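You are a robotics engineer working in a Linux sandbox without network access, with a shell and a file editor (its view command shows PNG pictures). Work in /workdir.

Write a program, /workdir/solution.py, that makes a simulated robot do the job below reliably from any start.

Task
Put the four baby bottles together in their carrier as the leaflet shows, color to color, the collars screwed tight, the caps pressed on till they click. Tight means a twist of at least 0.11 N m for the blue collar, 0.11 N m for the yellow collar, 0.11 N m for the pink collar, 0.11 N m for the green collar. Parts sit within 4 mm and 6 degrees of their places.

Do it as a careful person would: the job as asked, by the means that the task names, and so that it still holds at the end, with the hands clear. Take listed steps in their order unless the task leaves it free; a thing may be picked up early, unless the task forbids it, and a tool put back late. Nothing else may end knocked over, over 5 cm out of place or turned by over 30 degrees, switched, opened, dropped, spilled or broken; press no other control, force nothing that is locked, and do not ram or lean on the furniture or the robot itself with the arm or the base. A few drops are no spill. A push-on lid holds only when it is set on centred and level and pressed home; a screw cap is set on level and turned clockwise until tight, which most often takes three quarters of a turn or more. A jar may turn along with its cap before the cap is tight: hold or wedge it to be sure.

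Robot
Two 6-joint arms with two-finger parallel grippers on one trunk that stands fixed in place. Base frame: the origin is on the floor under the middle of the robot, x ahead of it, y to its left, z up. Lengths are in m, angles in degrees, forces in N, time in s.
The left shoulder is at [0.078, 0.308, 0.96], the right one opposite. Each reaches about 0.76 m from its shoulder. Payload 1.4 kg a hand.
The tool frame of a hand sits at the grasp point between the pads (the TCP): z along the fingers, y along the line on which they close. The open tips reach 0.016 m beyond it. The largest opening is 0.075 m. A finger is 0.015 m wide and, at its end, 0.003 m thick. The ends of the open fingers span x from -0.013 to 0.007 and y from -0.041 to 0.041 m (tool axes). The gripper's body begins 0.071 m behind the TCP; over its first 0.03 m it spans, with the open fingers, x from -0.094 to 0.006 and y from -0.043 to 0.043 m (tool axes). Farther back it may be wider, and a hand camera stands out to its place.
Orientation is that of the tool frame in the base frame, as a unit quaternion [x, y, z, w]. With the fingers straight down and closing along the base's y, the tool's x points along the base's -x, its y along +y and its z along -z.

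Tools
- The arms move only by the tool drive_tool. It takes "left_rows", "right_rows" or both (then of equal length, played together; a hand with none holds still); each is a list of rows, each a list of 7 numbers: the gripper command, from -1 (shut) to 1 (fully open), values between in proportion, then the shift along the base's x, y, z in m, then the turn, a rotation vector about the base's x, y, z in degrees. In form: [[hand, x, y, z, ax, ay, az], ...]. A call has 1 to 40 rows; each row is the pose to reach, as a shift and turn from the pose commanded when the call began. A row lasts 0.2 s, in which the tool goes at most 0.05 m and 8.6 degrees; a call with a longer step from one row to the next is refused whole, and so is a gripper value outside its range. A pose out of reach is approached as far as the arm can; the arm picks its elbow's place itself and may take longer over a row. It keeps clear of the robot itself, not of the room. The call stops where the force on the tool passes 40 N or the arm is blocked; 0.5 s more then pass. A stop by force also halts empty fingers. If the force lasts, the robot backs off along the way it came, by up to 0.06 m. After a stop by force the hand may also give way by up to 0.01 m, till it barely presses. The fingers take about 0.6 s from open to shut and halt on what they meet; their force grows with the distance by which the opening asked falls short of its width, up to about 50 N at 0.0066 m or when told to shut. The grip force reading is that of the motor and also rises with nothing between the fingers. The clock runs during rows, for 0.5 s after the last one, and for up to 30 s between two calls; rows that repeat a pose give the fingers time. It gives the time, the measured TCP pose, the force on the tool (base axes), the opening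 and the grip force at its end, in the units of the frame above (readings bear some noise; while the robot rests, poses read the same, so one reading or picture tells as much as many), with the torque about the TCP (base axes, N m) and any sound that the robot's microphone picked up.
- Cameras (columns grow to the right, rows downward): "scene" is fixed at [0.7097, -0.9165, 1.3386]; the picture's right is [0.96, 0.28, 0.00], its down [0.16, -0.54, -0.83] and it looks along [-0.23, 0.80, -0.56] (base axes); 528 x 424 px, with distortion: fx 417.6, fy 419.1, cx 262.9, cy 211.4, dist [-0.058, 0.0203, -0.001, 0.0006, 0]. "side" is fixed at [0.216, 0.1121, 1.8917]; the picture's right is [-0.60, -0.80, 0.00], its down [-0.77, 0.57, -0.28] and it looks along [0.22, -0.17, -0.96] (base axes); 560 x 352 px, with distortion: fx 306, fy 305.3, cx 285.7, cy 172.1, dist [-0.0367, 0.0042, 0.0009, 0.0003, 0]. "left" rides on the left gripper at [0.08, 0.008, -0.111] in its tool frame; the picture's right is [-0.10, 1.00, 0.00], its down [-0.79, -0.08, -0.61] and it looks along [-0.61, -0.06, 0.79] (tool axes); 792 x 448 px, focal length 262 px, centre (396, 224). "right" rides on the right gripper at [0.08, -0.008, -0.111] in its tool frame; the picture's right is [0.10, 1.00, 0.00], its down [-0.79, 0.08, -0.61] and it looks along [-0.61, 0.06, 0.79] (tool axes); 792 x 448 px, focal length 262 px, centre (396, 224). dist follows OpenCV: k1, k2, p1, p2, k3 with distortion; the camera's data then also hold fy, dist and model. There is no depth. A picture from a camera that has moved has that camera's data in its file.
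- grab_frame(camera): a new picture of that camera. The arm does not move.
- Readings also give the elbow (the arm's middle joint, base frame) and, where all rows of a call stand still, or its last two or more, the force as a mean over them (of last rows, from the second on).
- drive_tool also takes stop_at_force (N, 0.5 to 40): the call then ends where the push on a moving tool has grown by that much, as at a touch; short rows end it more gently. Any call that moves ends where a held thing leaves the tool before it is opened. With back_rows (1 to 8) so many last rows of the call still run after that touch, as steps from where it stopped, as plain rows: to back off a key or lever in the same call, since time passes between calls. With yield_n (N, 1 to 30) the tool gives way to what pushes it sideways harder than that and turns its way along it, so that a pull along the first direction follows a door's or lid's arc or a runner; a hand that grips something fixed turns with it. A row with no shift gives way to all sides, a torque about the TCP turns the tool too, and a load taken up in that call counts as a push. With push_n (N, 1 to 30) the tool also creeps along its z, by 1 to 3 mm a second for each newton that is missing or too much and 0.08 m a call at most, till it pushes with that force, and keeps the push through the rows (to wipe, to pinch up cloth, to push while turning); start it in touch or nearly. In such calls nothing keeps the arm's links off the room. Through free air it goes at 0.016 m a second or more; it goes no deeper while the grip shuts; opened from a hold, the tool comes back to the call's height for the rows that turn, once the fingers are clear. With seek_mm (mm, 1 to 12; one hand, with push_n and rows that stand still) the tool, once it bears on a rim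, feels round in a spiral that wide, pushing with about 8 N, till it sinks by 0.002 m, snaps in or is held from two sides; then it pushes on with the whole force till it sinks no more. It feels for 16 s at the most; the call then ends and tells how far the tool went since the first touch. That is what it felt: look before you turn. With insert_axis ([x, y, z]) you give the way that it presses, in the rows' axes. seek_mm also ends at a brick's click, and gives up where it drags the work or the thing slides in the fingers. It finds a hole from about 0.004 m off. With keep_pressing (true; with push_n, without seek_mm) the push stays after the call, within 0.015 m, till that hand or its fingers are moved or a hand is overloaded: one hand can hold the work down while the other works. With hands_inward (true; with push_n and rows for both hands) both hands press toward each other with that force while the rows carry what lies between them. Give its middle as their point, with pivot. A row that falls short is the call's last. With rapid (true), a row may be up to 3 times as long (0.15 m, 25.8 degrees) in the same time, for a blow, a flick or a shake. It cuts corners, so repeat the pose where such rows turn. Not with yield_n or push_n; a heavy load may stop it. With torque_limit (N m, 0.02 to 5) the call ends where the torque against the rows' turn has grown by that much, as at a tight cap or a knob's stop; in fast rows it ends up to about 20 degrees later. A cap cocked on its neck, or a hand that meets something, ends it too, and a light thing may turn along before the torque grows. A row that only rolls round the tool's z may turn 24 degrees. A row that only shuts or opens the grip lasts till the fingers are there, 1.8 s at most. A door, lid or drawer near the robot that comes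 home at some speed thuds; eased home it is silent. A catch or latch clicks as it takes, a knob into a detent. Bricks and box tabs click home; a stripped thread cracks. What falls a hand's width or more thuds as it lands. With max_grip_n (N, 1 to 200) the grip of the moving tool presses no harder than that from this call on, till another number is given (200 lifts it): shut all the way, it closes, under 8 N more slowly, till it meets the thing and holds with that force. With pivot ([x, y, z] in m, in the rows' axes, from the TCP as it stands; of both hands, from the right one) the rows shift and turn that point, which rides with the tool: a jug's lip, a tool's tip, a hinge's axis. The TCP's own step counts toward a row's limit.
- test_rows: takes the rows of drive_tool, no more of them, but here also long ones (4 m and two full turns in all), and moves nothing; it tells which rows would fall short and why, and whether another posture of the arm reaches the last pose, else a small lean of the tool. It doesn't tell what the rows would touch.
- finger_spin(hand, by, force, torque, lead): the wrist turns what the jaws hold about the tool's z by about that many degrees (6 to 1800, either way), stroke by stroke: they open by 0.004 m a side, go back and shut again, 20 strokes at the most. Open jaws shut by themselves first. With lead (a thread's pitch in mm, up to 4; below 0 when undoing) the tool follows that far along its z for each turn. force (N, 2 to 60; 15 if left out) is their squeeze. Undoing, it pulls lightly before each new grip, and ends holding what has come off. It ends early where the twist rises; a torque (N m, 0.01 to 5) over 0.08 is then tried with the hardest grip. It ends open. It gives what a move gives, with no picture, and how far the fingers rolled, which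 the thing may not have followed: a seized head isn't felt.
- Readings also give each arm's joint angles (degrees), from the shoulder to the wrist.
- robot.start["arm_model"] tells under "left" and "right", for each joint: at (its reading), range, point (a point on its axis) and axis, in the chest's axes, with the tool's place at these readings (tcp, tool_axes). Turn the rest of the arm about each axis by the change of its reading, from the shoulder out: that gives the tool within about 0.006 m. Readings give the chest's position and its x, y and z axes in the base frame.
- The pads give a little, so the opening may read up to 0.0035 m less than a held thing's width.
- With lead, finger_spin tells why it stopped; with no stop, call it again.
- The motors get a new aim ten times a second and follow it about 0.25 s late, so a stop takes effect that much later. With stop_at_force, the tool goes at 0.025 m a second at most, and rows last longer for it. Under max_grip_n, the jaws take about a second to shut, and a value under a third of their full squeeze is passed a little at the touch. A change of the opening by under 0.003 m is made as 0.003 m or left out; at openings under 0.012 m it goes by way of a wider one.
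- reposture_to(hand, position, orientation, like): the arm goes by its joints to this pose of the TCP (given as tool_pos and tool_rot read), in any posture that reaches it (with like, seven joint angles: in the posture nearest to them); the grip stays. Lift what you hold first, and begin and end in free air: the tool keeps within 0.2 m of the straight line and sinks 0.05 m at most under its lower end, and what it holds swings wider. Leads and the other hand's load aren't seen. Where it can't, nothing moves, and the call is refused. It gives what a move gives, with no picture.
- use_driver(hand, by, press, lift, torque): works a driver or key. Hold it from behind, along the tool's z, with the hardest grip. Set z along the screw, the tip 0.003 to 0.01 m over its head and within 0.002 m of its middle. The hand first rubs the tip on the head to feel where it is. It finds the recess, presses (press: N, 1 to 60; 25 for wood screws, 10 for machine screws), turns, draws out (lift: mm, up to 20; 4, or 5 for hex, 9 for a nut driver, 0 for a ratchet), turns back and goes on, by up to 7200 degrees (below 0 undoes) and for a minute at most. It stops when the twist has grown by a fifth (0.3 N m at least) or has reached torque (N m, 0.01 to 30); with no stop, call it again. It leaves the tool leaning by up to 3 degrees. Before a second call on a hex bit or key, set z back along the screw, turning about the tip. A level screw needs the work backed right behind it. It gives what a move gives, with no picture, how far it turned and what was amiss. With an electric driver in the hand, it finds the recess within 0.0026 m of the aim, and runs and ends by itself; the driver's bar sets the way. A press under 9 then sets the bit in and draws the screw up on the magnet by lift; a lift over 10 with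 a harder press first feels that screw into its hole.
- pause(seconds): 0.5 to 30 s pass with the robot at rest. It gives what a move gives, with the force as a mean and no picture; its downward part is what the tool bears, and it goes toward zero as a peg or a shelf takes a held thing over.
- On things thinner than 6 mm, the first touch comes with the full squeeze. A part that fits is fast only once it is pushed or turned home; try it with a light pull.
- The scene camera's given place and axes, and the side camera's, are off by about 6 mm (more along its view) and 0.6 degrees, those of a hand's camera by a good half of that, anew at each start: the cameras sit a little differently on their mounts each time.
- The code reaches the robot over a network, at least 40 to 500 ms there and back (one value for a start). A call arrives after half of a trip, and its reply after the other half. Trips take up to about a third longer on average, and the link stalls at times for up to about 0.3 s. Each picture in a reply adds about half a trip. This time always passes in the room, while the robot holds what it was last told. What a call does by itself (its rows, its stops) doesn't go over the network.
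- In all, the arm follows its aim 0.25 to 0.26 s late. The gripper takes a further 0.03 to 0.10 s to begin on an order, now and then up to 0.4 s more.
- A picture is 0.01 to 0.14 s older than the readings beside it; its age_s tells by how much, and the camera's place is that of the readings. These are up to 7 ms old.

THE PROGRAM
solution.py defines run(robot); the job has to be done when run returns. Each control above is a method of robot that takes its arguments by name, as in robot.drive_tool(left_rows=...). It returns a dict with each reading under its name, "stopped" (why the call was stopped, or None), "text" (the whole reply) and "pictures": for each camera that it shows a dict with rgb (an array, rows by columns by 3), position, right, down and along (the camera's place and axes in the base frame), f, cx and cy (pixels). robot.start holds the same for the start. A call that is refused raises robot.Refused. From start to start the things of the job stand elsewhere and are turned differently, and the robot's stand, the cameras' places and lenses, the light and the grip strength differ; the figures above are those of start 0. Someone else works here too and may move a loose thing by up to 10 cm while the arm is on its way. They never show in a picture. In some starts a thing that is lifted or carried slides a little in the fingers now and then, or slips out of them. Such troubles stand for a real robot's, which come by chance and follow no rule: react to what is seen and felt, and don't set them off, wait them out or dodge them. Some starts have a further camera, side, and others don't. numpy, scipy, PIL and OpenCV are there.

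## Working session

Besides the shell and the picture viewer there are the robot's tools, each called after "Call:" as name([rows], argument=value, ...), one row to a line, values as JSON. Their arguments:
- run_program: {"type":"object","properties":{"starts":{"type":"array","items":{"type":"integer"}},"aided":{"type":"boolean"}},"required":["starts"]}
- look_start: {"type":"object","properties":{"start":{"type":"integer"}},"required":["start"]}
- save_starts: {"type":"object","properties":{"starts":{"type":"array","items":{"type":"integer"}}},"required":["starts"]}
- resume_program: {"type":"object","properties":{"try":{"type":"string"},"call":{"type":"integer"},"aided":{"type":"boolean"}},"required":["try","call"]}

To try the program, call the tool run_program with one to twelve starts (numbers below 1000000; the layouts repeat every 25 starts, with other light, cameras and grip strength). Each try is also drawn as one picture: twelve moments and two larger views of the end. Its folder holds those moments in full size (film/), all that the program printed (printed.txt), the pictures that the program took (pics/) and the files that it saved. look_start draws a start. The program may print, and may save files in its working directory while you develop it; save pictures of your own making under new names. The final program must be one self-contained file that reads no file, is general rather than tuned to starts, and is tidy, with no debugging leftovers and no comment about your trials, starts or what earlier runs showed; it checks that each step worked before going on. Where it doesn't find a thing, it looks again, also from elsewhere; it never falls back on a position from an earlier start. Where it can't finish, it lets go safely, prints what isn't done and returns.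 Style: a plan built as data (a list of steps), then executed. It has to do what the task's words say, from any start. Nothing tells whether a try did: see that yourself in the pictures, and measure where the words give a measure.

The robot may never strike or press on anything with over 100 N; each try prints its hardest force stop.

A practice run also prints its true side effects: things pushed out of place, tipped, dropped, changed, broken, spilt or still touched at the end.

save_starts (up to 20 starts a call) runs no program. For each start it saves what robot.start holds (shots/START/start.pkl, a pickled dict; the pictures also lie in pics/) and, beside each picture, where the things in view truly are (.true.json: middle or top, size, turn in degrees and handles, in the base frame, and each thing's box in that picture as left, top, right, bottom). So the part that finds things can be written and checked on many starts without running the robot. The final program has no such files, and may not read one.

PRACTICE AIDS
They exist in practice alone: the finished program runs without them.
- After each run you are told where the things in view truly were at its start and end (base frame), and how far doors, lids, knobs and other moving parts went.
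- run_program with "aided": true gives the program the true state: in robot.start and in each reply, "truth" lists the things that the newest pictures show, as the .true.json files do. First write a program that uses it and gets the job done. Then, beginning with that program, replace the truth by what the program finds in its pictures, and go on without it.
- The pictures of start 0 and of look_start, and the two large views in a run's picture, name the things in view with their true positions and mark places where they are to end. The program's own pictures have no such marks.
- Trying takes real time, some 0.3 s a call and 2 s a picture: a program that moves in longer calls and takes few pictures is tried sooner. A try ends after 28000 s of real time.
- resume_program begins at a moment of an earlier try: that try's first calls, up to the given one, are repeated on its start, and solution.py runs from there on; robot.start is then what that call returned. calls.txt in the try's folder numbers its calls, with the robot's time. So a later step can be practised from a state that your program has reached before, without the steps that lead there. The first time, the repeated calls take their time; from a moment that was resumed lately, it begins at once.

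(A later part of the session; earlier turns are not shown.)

```bash
cd /workdir && ls -la && cat src/a_base.py
```

```text
total 108
drwxr-xr-x  8 agent agent  4096 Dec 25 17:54 .
drwxr-xr-x 22 root  root   4096 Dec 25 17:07 ..
-rw-r--r--  1 agent agent  1775 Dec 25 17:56 body.py
-rw-r--r--  1 agent agent  1228 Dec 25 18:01 body2.py
-rw-r--r--  1 agent agent  2145 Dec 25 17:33 fitk.py
-rw-r--r--  1 agent agent  2534 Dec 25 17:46 fitk2.py
-rw-r--r--  1 agent agent  1799 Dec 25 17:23 kin.py
-rw-r--r--  1 agent agent   921 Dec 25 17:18 kin0.py
-rw-r--r--  1 agent agent  1099 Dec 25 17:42 lag.py
-rw-r--r--  1 agent agent   819 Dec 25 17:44 lag2.py
-rw-r--r--  1 agent agent   668 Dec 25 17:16 montage.py
drwxr-xr-x  2 agent agent  4096 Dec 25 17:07 pics
drwxr-xr-x 17 agent agent  4096 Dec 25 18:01 runs
-rw-r--r--  1 agent agent  4732 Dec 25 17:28 sfm.py
drwxr-xr-x 27 agent agent  4096 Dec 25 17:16 shots
-rw-r--r--  1 agent agent   301 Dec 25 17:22 showlog.py
-rw-r--r--  1 agent agent 18035 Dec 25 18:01 solution.py
drwxr-xr-x  2 agent agent  4096 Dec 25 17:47 src
drwxr-xr-x  3 agent agent  4096 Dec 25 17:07 start0
drwxr-xr-x  2 agent agent  4096 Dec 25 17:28 tmp
-rw-r--r--  1 agent agent   616 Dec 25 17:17 truth.py
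"""Assemble four baby bottles in their carrier with two arms and their hand cameras."""

from dataclasses import dataclass, field

import cv2
import numpy as np
from scipy.spatial.transform import Rotation

cv2.setNumThreads(1)

MM = 0.001
DEG = np.pi / 180
UP = np.array([0.0, 0.0, 1.0])


class Failed(Exception):
    """A step did not work."""


# ---------------------------------------------------------------- poses (4 x 4, batched)

def unit(v):
    v = np.asarray(v, float)
    return v / np.maximum(np.linalg.norm(v, axis=-1, keepdims=True), 1e-12)


def shift(x=0.0, y=0.0, z=0.0):
    x, y, z = np.broadcast_arrays(x, y, z)
    pose = np.tile(np.eye(4), x.shape + (1, 1))
    pose[..., 0, 3], pose[..., 1, 3], pose[..., 2, 3] = x, y, z
    return pose


def turn(axis, angle):
    """Rotation about the coordinate axis 0, 1 or 2."""
    angle = np.asarray(angle, float)
    pose = np.tile(np.eye(4), angle.shape + (1, 1))
    i, j = (axis + 1) % 3, (axis + 2) % 3
    pose[..., i, i] = pose[..., j, j] = np.cos(angle)
    pose[..., j, i] = np.sin(angle)
    pose[..., i, j] = -np.sin(angle)
    return pose


def pose_of(position, rotvec=(0.0, 0.0, 0.0)):
    pose = np.eye(4)
    pose[:3, :3] = Rotation.from_rotvec(rotvec).as_matrix()
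    pose[:3, 3] = position
    return pose


def invert(pose):
    out = np.array(pose)
    out[..., :3, :3] = np.swapaxes(pose[..., :3, :3], -1, -2)
    out[..., :3, 3] = -np.einsum("...ij,...j->...i", out[..., :3, :3], pose[..., :3, 3])
    return out


def apply(pose, points):
    return points @ np.swapaxes(pose[..., :3, :3], -1, -2) + (
        pose[:3, 3] if pose.ndim == 2 else pose[..., None, :3, 3])


def rotvec_of(matrix):
    return Rotation.from_matrix(matrix[..., :3, :3]).as_rotvec()


def nudged(pose, move=(0.0, 0.0, 0.0), rotvec=(0.0, 0.0, 0.0)):
    """The pose shifted, and turned about its own origin, in base axes."""
    out = pose.copy()
    out[:3, :3] = Rotation.from_rotvec(rotvec).as_matrix() @ pose[:3, :3]
    out[:3, 3] += move
    return out


def angle_between(a, b):
    return float(np.arccos(np.clip(unit(a) @ unit(b), -1, 1)))


def skew(v):
    return np.cross(np.eye(3), v[..., None, :])


def tool_pose(position, yaw, pitch=0.0, roll=0.0):
    """Fingers down, then leaning by pitch toward the heading yaw, then rolled (degrees)."""
    return shift(*position) @ turn(2, yaw * DEG) @ turn(1, np.pi - pitch * DEG) @ turn(2, roll * DEG)


# ---------------------------------------------------------------- arm kinematics

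JOINT_AXES = (2, 1, 1, 1, 0, 2)
LINKS = np.array([[0.02, 0, 0], [0, 0, 0.264], [-0.06, 0, 0.245], [0, 0, 0.074], [0, 0, 0],
                  [0.044, 0, 0.1663]])
JOINT_LOW = np.array([-148, -88, 2, -88, -88, -118]) * DEG
JOINT_HIGH = np.array([148, 118, 175, 88, 88, 118]) * DEG
LINK_MASS = (0.0, 1.2, 1.0, 0.45, 0.35, 0.7)
JOINT_FLEX = np.array([0, 0.03, 0.0, 0.4, 0.9, 0]) * DEG


def chain(root, q):
    """Frames of the six joints and of the tool, shape (..., 7, 4, 4)."""
    pose, frames = shift(*root), []
    for j, axis in enumerate(JOINT_AXES):
        pose = pose @ turn(axis, q[..., j])
        frames.append(pose)
        pose = pose @ shift(*LINKS[j])
    return np.stack(frames + [pose], axis=-3)


def forward(root, q):
    return chain(root, q)[..., 6, :, :]


def joint_lines(root, q):
    """Points and directions of the joint axes."""
    frames = chain(root, q)
    axes = np.stack([frames[..., j, :3, axis] for j, axis in enumerate(JOINT_AXES)], axis=-2)
    return frames[..., :6, :3, 3], axes


def inverse(root, pose):
    """Joint angles for tool poses, and how far they stay inside their ranges (< 0: no solution)."""
    wrist = pose[..., :3, 3] - pose[..., :3, :3] @ LINKS[5] - root
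    q0 = np.arctan2(wrist[..., 1], wrist[..., 0])
    rest = turn(2, -q0) @ pose
    pitch = (np.arctan2(rest[..., 0, 2], rest[..., 2, 2]) + np.pi / 4) % (2 * np.pi) - np.pi / 4
    out = np.hypot(wrist[..., 0], wrist[..., 1]) - LINKS[0, 0] - LINKS[3, 2] * np.sin(pitch)
    up = wrist[..., 2] - LINKS[3, 2] * np.cos(pitch)
    upper, lower = np.linalg.norm(LINKS[1]), np.linalg.norm(LINKS[2])
    cosine = (out ** 2 + up ** 2 - upper ** 2 - lower ** 2) / (2 * upper * lower)
    bend = np.arccos(np.clip(cosine, -1, 1))
    q1 = np.arctan2(out, up) - np.arctan2(lower * np.sin(bend), upper + lower * np.cos(bend))
    q2 = bend + np.arctan2(-LINKS[2, 0], LINKS[2, 2])
    q = np.stack([q0, q1, q2, pitch - q1 - q2, np.arcsin(np.clip(-rest[..., 1, 2], -1, 1)),
                  np.arctan2(rest[..., 1, 0], rest[..., 1, 1])], axis=-1)
    room = np.minimum(q - JOINT_LOW, JOINT_HIGH - q).min(-1)
    return q, np.minimum(room, np.where(cosine > 1, 1 - cosine, bend / 4))


def gravity_sag(root, q):
    """How far the joints give under the arm's own weight, unseen by the motors."""
    frames = chain(root, q)
    points, axes = joint_lines(root, q)
    middles = (frames[..., :6, :3, 3] + frames[..., 1:, :3, 3]) / 2
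    torque = np.zeros(q.shape)
    for link, mass in enumerate(LINK_MASS):
        moment = np.cross(middles[..., link:link + 1, :] - points, -9.81 * mass * UP)
        torque += (moment * axes).sum(-1) * (np.arange(6) <= link)
    return JOINT_FLEX * torque
```

```bash
cd /workdir && cat src/b_arm.py && cat body.py && cat truth.py && cat montage.py showlog.py
```

```text
# ---------------------------------------------------------------- one arm with its camera

FULL_OPEN = 0.075
CAMERA_PLACE = np.array([0.08045, 0.0079, -0.11075])
FRICTION_LAG = np.array([0.28, 0.65, 0.6, 0.38, 0.36, 0.38]) * DEG


@dataclass
class View:
    """A hand camera's picture, with the joint readings and the camera's pose."""
    arm: "Arm"
    rgb: np.ndarray
    focal: float
    centre: np.ndarray
    reading: np.ndarray
    opening: float
    pose: np.ndarray = None
    cache: dict = field(default_factory=dict)

    def project(self, points):
        local = apply(invert(self.pose), points)
        return local[..., :2] / np.maximum(local[..., 2:], 1e-3) * self.focal + self.centre

    def rays(self, pixels):
        flat = (pixels - self.centre) / self.focal
        return unit(np.concatenate([flat, np.ones_like(flat[..., :1])], -1) @ self.pose[:3, :3].T)

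    @property
    def eye(self):
        return self.pose[:3, 3]

    @property
    def tool(self):
        return self.pose @ invert(self.arm.mount)


def camera_pose(picture):
    axes = np.array([picture["right"], picture["down"], picture["along"]]).T
    return pose_of(picture["position"], rotvec_of(axes))


class Arm:
    """Moves an arm through true joint angles, making up for offsets, sag and friction."""

    def __init__(self, robot, name):
        self.robot, self.name = robot, name
        self.side = 1 if name == "left" else -1
        model = robot.start["arm_model"][name]
        chest = np.round(robot.start["chest position"], 3)
        self.root = chest + [model["point"][0][0], model["point"][0][1], model["point"][1][2]]
        self.offset = np.zeros(6)
        self.grip = 1.0
        self.note(robot.start)
        self.command = self.reading.copy()
        tool = pose_of(robot.start[name + "_tool_pos"], rotvec_of(np.array(model["tool_axes"]).T))
        camera = camera_pose(robot.start["pictures"][name])
        self.nominal_mount = invert(tool) @ camera
        self.nominal_mount[:3, 3] = CAMERA_PLACE * [1, self.side, 1]
        self.camera_slip = (tool @ self.nominal_mount)[:3, 3] - camera[:3, 3]
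        self.mount = self.nominal_mount.copy()
        self.lag = np.stack([np.zeros(6), FRICTION_LAG], 1)
        self.lag_spread = np.tile(np.diag([0.3 * DEG, 0.12 * DEG]) ** 2, (6, 1, 1))

    def note(self, reply):
        """Take over the readings of a reply."""
        angles = np.delete(reply[self.name + "_joint angles"], 2) - np.array([0, 0, 0, 0, 90, 0])
        coarse = angles * DEG * [-self.side, 1, 1, 1, -self.side, -self.side]
        pose = forward(self.root, coarse)
        pose[:3, 3] = reply[self.name + "_tool_pos"]
        fine = inverse(self.root, pose)[0]
        self.reading = fine if np.abs(fine - coarse).max() < 0.3 * DEG else coarse
        self.opening = reply[self.name + "_gripper_width"]
        self.force = np.array(reply[self.name + "_ft_force"])
        self.reply = reply

    def true_angles(self, reading):
        return reading + self.offset + gravity_sag(self.root, reading)

    @property
    def q(self):
        return self.true_angles(self.reading)

    @property
    def pose(self):
        return forward(self.root, self.q)

    def solve(self, pose):
        """True joint angles for tool poses, and the room that their readings leave."""
        q, room = inverse(self.root, pose)
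        reading = q - self.offset
        limits = np.minimum(reading - JOINT_LOW, JOINT_HIGH - reading).min(-1) - 1.5 * DEG
        return q, np.minimum(room, limits)

    def camera_at(self, reading):
        return forward(self.root, self.true_angles(reading)) @ self.mount

    def look(self):
        picture = self.robot.grab_frame(camera=self.name)["pictures"][self.name]
        tool = nudged(camera_pose(picture), self.camera_slip) @ invert(self.nominal_mount)
        reading = inverse(self.root, tool)[0]
        if np.abs(reading - self.reading).max() < 3 * DEG:
            self.reading = reading
        centre = np.array([picture["cx"], picture["cy"]]) - 0.5
        return View(self, np.asarray(picture["rgb"]), picture["f"], centre, self.reading,
                    self.opening, self.camera_at(self.reading))

    def send(self, commands, grips=None, **options):
        """Play commanded joint angles as rows."""
        grips = np.broadcast_to(self.grip if grips is None else grips, len(commands))
        commands = np.clip(commands, JOINT_LOW + 0.8 * DEG, JOINT_HIGH - 0.8 * DEG)
        poses = forward(self.root, commands)
        first = 0
        while first < len(poses):
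            base = forward(self.root, self.command)
            part = poses[first:first + 40]
            turns = rotvec_of(part @ invert(base))
            wide = np.flatnonzero(np.linalg.norm(turns, axis=1) > 165 * DEG)
            count = wide[0] if len(wide) else len(part)
            rows = np.c_[grips[first:first + count], part[:count, :3, 3] - base[:3, 3],
                         turns[:count] / DEG]
            self.note(self.robot.drive_tool(**{self.name + "_rows": rows.tolist()}, **options))
            first += count
            self.command, self.grip = np.array(commands[first - 1]), float(rows[-1, 0])
            if self.reply["stopped"] or "out of reach" in self.reply["text"]:
                self.lose_command()
                return False
        return True

    def lose_command(self):
        """After a call that set its own aim, the command lies about where the arm rests."""
        self.command = self.reading + self.lag[:, 0]
        self.lag_spread[:, 0, 0] += (0.5 * DEG) ** 2

    def friction_state(self):
        """Where each command lies in its joint's dead band, from -1 to 1."""
        return np.clip((self.command - self.reading - self.lag[:, 0]) / self.lag[:, 1], -1, 1)

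    def paced(self, path, speed):
        """Sample a joint path row by row, easing in and out."""
        path = np.asarray(path)
        fine = np.concatenate([np.linspace(a, b, 12, endpoint=False)
                               for a, b in zip(path[:-1], path[1:])] + [path[-1:]])
        poses = forward(self.root, fine)
        metres = np.linalg.norm(np.diff(poses[:, :3, 3], axis=0), axis=1)
        radians = np.linalg.norm(rotvec_of(poses[1:] @ invert(poses[:-1])), axis=1)
        joints = np.abs(np.diff(fine, axis=0)).max(1)
        rows = np.max([metres / 0.04, radians / (6.8 * DEG), joints / (11 * DEG)], 0) / speed
        along = np.r_[0, np.cumsum(rows + 1e-9)]
        count = int(np.ceil(along[-1] + 1.0))
        weights = np.minimum(1, 0.4 * np.minimum(np.arange(count) + 1.5, count - np.arange(count)))
        while along[-1] > weights.sum():
            weights = np.insert(weights, len(weights) // 2, 1.0)
        marks = np.cumsum(weights) / weights.sum() * along[-1]
        return np.stack([np.interp(marks, along, fine[:, j]) for j in range(6)], 1)

    def follow(self, path, speed=1.0, grip=None, learn=True, hold=1):
        """Go through true joint angles; each command leads its joint by the friction's lag."""
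        wanted = self.paced([self.q, *path], speed)
        wanted = wanted - self.offset - gravity_sag(self.root, wanted)
        state, before, commands = self.friction_state(), self.reading, []
        run = np.zeros(6)
        for angles in wanted:
            step = angles - before
            state = np.clip(state + step / (0.08 * DEG), -1, 1)
            run = np.where(run * step >= 0, run + step, step)
            commands.append(angles + self.lag[:, 0] + self.lag[:, 1] * state)
            before = angles
        done = self.send(self.spaced(commands + commands[-1:] * hold), grip)
        if done and learn:
            self.learn_lag(np.where(np.abs(run) > 0.4 * DEG, state, 0),
                           np.abs(wanted[-1] - wanted[0]).max())
        return done

    def spaced(self, commands):
        """Split steps that are too long for one row."""
        out, before = [], self.command
        for command in commands:
            a, b = forward(self.root, np.array([before, command]))
            parts = max(np.linalg.norm(b[:3, 3] - a[:3, 3]) / 0.049,
                        np.linalg.norm(rotvec_of(b @ invert(a))) / (8.4 * DEG))
            parts = 1 if parts <= 1 else int(np.ceil(parts * 1.2))
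            out += list(np.linspace(before, command, parts + 1)[1:])
            before = command
        return out

    def learn_lag(self, direction, travel):
        """Kalman update of each joint's bias and friction from where it came to rest."""
        seen = self.command - self.reading
        for j in range(6):
            self.lag_spread[j] += np.diag([0.12 * DEG, 0.04 * DEG]) ** 2 * min(2, 0.15 + 3 * travel)
            h = np.array([1.0, direction[j]])
            miss = seen[j] - self.lag[j] @ h
            if abs(direction[j]) == 1 and abs(miss) < 2.5 * DEG:
                gain = self.lag_spread[j] @ h / (h @ self.lag_spread[j] @ h + (0.06 * DEG) ** 2)
                self.lag[j] += gain * miss
                self.lag_spread[j] -= np.outer(gain, h @ self.lag_spread[j])
        self.lag[:, 1] = np.clip(self.lag[:, 1], 0.4 * FRICTION_LAG, 2.2 * FRICTION_LAG)

    def line(self, goal, start=None):
        """Joint path of a straight move of the tool."""
        start = self.pose if start is None else start
        move, spin = goal[:3, 3] - start[:3, 3], rotvec_of(goal @ invert(start))
        count = int(max(np.linalg.norm(move) / 0.015, np.linalg.norm(spin) / (5 * DEG))) + 1
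        poses = np.array([nudged(start, move * t, spin * t) for t in np.arange(1, count + 1) / count])
        path, room = self.solve(poses)
        if room[-1] < 0 or room.min() < -1.5 * DEG:
            raise Failed("a straight move leaves the arm's reach")
        return list(path)

    def slide(self, goal, speed=0.5, **options):
        return self.follow(self.line(goal), speed, **options)

    def settle(self, goal, tolerance=0.7 * MM, tries=4, onward=None):
        """Come to rest on a pose: joints that are off take a short run-up to break their friction."""
        target = self.solve(goal)[0]
        points, axes = joint_lines(self.root, target)
        levers = np.linalg.norm(np.cross(axes, goal[:3, 3] - points), axis=1) + 0.03
        heading = np.zeros(6) if onward is None else self.solve(onward)[0] - target
        for _ in range(tries):
            miss = target - self.q
            error = (goal[:3, 3] - self.pose[:3, 3]) * [1, 1, 0.5]
            if np.linalg.norm(error) < tolerance and np.abs(miss).max() < 0.6 * DEG:
                break
            off = np.abs(miss) * levers > 0.35 * tolerance
            way = np.sign(np.where(np.abs(heading) > 0.3 * DEG, heading, miss))
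            run_up = np.where(off & (miss * way < 0.6 * DEG), target - way * 0.6 * DEG, self.q)
            final = np.where(off, target, self.q)
            self.rows_through([run_up, (run_up + 3 * final) / 4, final], np.where(off, way, 0))
        return goal[:3, 3] - self.pose[:3, 3]

    def rows_through(self, path, way):
        """One row for each set of angles; the joints with a way end moving that way."""
        wanted = np.array(path) - self.offset - gravity_sag(self.root, np.array(path))
        first = np.where(np.abs(wanted[0] - self.reading) > 0.02 * DEG,
                         np.sign(wanted[0] - self.reading), way)
        commands = [np.where(way == 0, self.command, angles + self.lag[:, 0] + self.lag[:, 1] * lead)
                    for angles, lead in zip(wanted, [first] + [way] * len(path))]
        if self.send(self.spaced(commands[:1] + commands + commands[-1:])):
            self.learn_lag(way, 0.0)


import pickle,time
np.set_printoptions(precision=2,suppress=True,linewidth=170)
SURVEY=[((0.27,0.45,0.97),15,0,0),((0.42,0.50,0.97),20,0,85),((0.44,0.33,0.96),0,15,0),((0.36,0.36,1.0),100,20,60),
        ((0.42,0.14,0.97),-25,0,-80),((0.40,0.08,0.98),-35,10,0),((0.27,0.19,0.95),-20,-8,20),((0.33,0.25,1.0),-90,22,-60)]
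def run(robot):
    A=[Arm(robot,n) for n in('left','right')]
    log=[]
    for a in A: a.follow([a.solve(tool_pose((0.25,0.42*a.side,0.98),15*a.side))[0]])
    for a in A:
        s=a.side
        for p,yaw,pitch,roll in SURVEY:
            q,room=a.solve(tool_pose((p[0],p[1]*s,p[2]),yaw*s,pitch,roll*s))
            if room<0: print('no',p); continue
            a.follow([q]); v=a.look()
            pass
            log.append(dict(hand=a.name,rgb=v.rgb,reading=v.reading,pose=v.pose,opening=v.opening,mount=a.mount))
        a.follow([a.solve(tool_pose((0.25,0.42*a.side,0.98),15*a.side))[0]])
    pickle.dump(log,open('log.pkl','wb'))
    a=A[1]; rng=np.random.default_rng(0); n=0
    while n<10:
        p=np.array([rng.uniform(0.3,0.55),-rng.uniform(0.0,0.3),rng.uniform(0.9,0.93)])
        T=tool_pose(p,np.degrees(np.arctan2(p[1]+0.3,p[0]-0.06)),rng.uniform(0,30),rng.uniform(-60,60))
        q,room=a.solve(T)
        if room<0.05 or a.solve(nudged(T,[0,0,0.03]))[1]<0.05: continue
        n+=1
        a.follow([a.solve(nudged(T,[0,0,0.03]))[0]]); e0=(a.pose[:3,3]-p-[0,0,.03])*1000
        a.slide(T); out=[e0,(a.pose[:3,3]-p)*1000]
        T2=nudged(T,[0,0,-0.015])
        for k in range(4): out.append(-a.settle(T,0.4*MM,1,T2)*1000)
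        a.note(robot.pause(seconds=2.0)); out.append((a.pose[:3,3]-p)*1000)
        a.slide(T2,0.15); out.append((a.pose-T2)[:3,3]*1000)
        print(*[o.round(1) for o in out])
    print(a.lag.T/DEG)
import json,glob,numpy as np
def truth(i):
    out=[]
    for f in sorted(glob.glob(f'shots/{i}/pics/*.true.json')):
        for t in json.load(open(f))['things']:
            if not any(o['name']==t['name'] and np.allclose(o['centre'],t['centre'],atol=1e-4) for o in out): out.append(t)
    return out
if __name__=='__main__':
  for i in range(25):
    T=truth(i)
    print('---',i,len(T))
    print('; '.join(f"{t['name'].replace('baby ','').replace('bottle ','')} {t['centre'][0]:.2f},{t['centre'][1]:.2f},{t['centre'][2]:.3f} y{t['yaw']:.0f} t{t['tilt']}" for t in sorted(T,key=lambda t:t['name'].split()[-1])))
import sys, cv2, numpy as np
def montage(ims, cols):
    h=max(i.shape[0] for i in ims); w=max(i.shape[1] for i in ims)
    rows=(len(ims)+cols-1)//cols
    M=np.zeros((rows*h,cols*w,3),np.uint8)
    for k,i in enumerate(ims):
        r,c=divmod(k,cols); M[r*h:r*h+i.shape[0],c*w:c*w+i.shape[1]]=i
    return M
if __name__=='__main__':
    out=sys.argv[1]; cols=int(sys.argv[2]); sc=float(sys.argv[3])
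    ims=[]
    for f in sys.argv[4:]:
        i=cv2.imread(f); i=cv2.resize(i,None,fx=sc,fy=sc,interpolation=cv2.INTER_CUBIC if sc>1 else cv2.INTER_AREA)
        cv2.putText(i,f[-28:],(3,12),0,0.4,(0,255,255),1); ims.append(i)
    cv2.imwrite(out,montage(ims,cols))
import cv2,pickle,sys
from montage import montage
L=pickle.load(open(sys.argv[1],'rb'))
ims=[]
for k in map(int,sys.argv[3:]):
    i=cv2.rotate(L[k]['pic']['rgb'][...,::-1].copy(),cv2.ROTATE_180); cv2.putText(i,str(k),(5,20),0,0.7,(0,255,255),2); ims.append(i)
cv2.imwrite(sys.argv[2],montage(ims,2))
```

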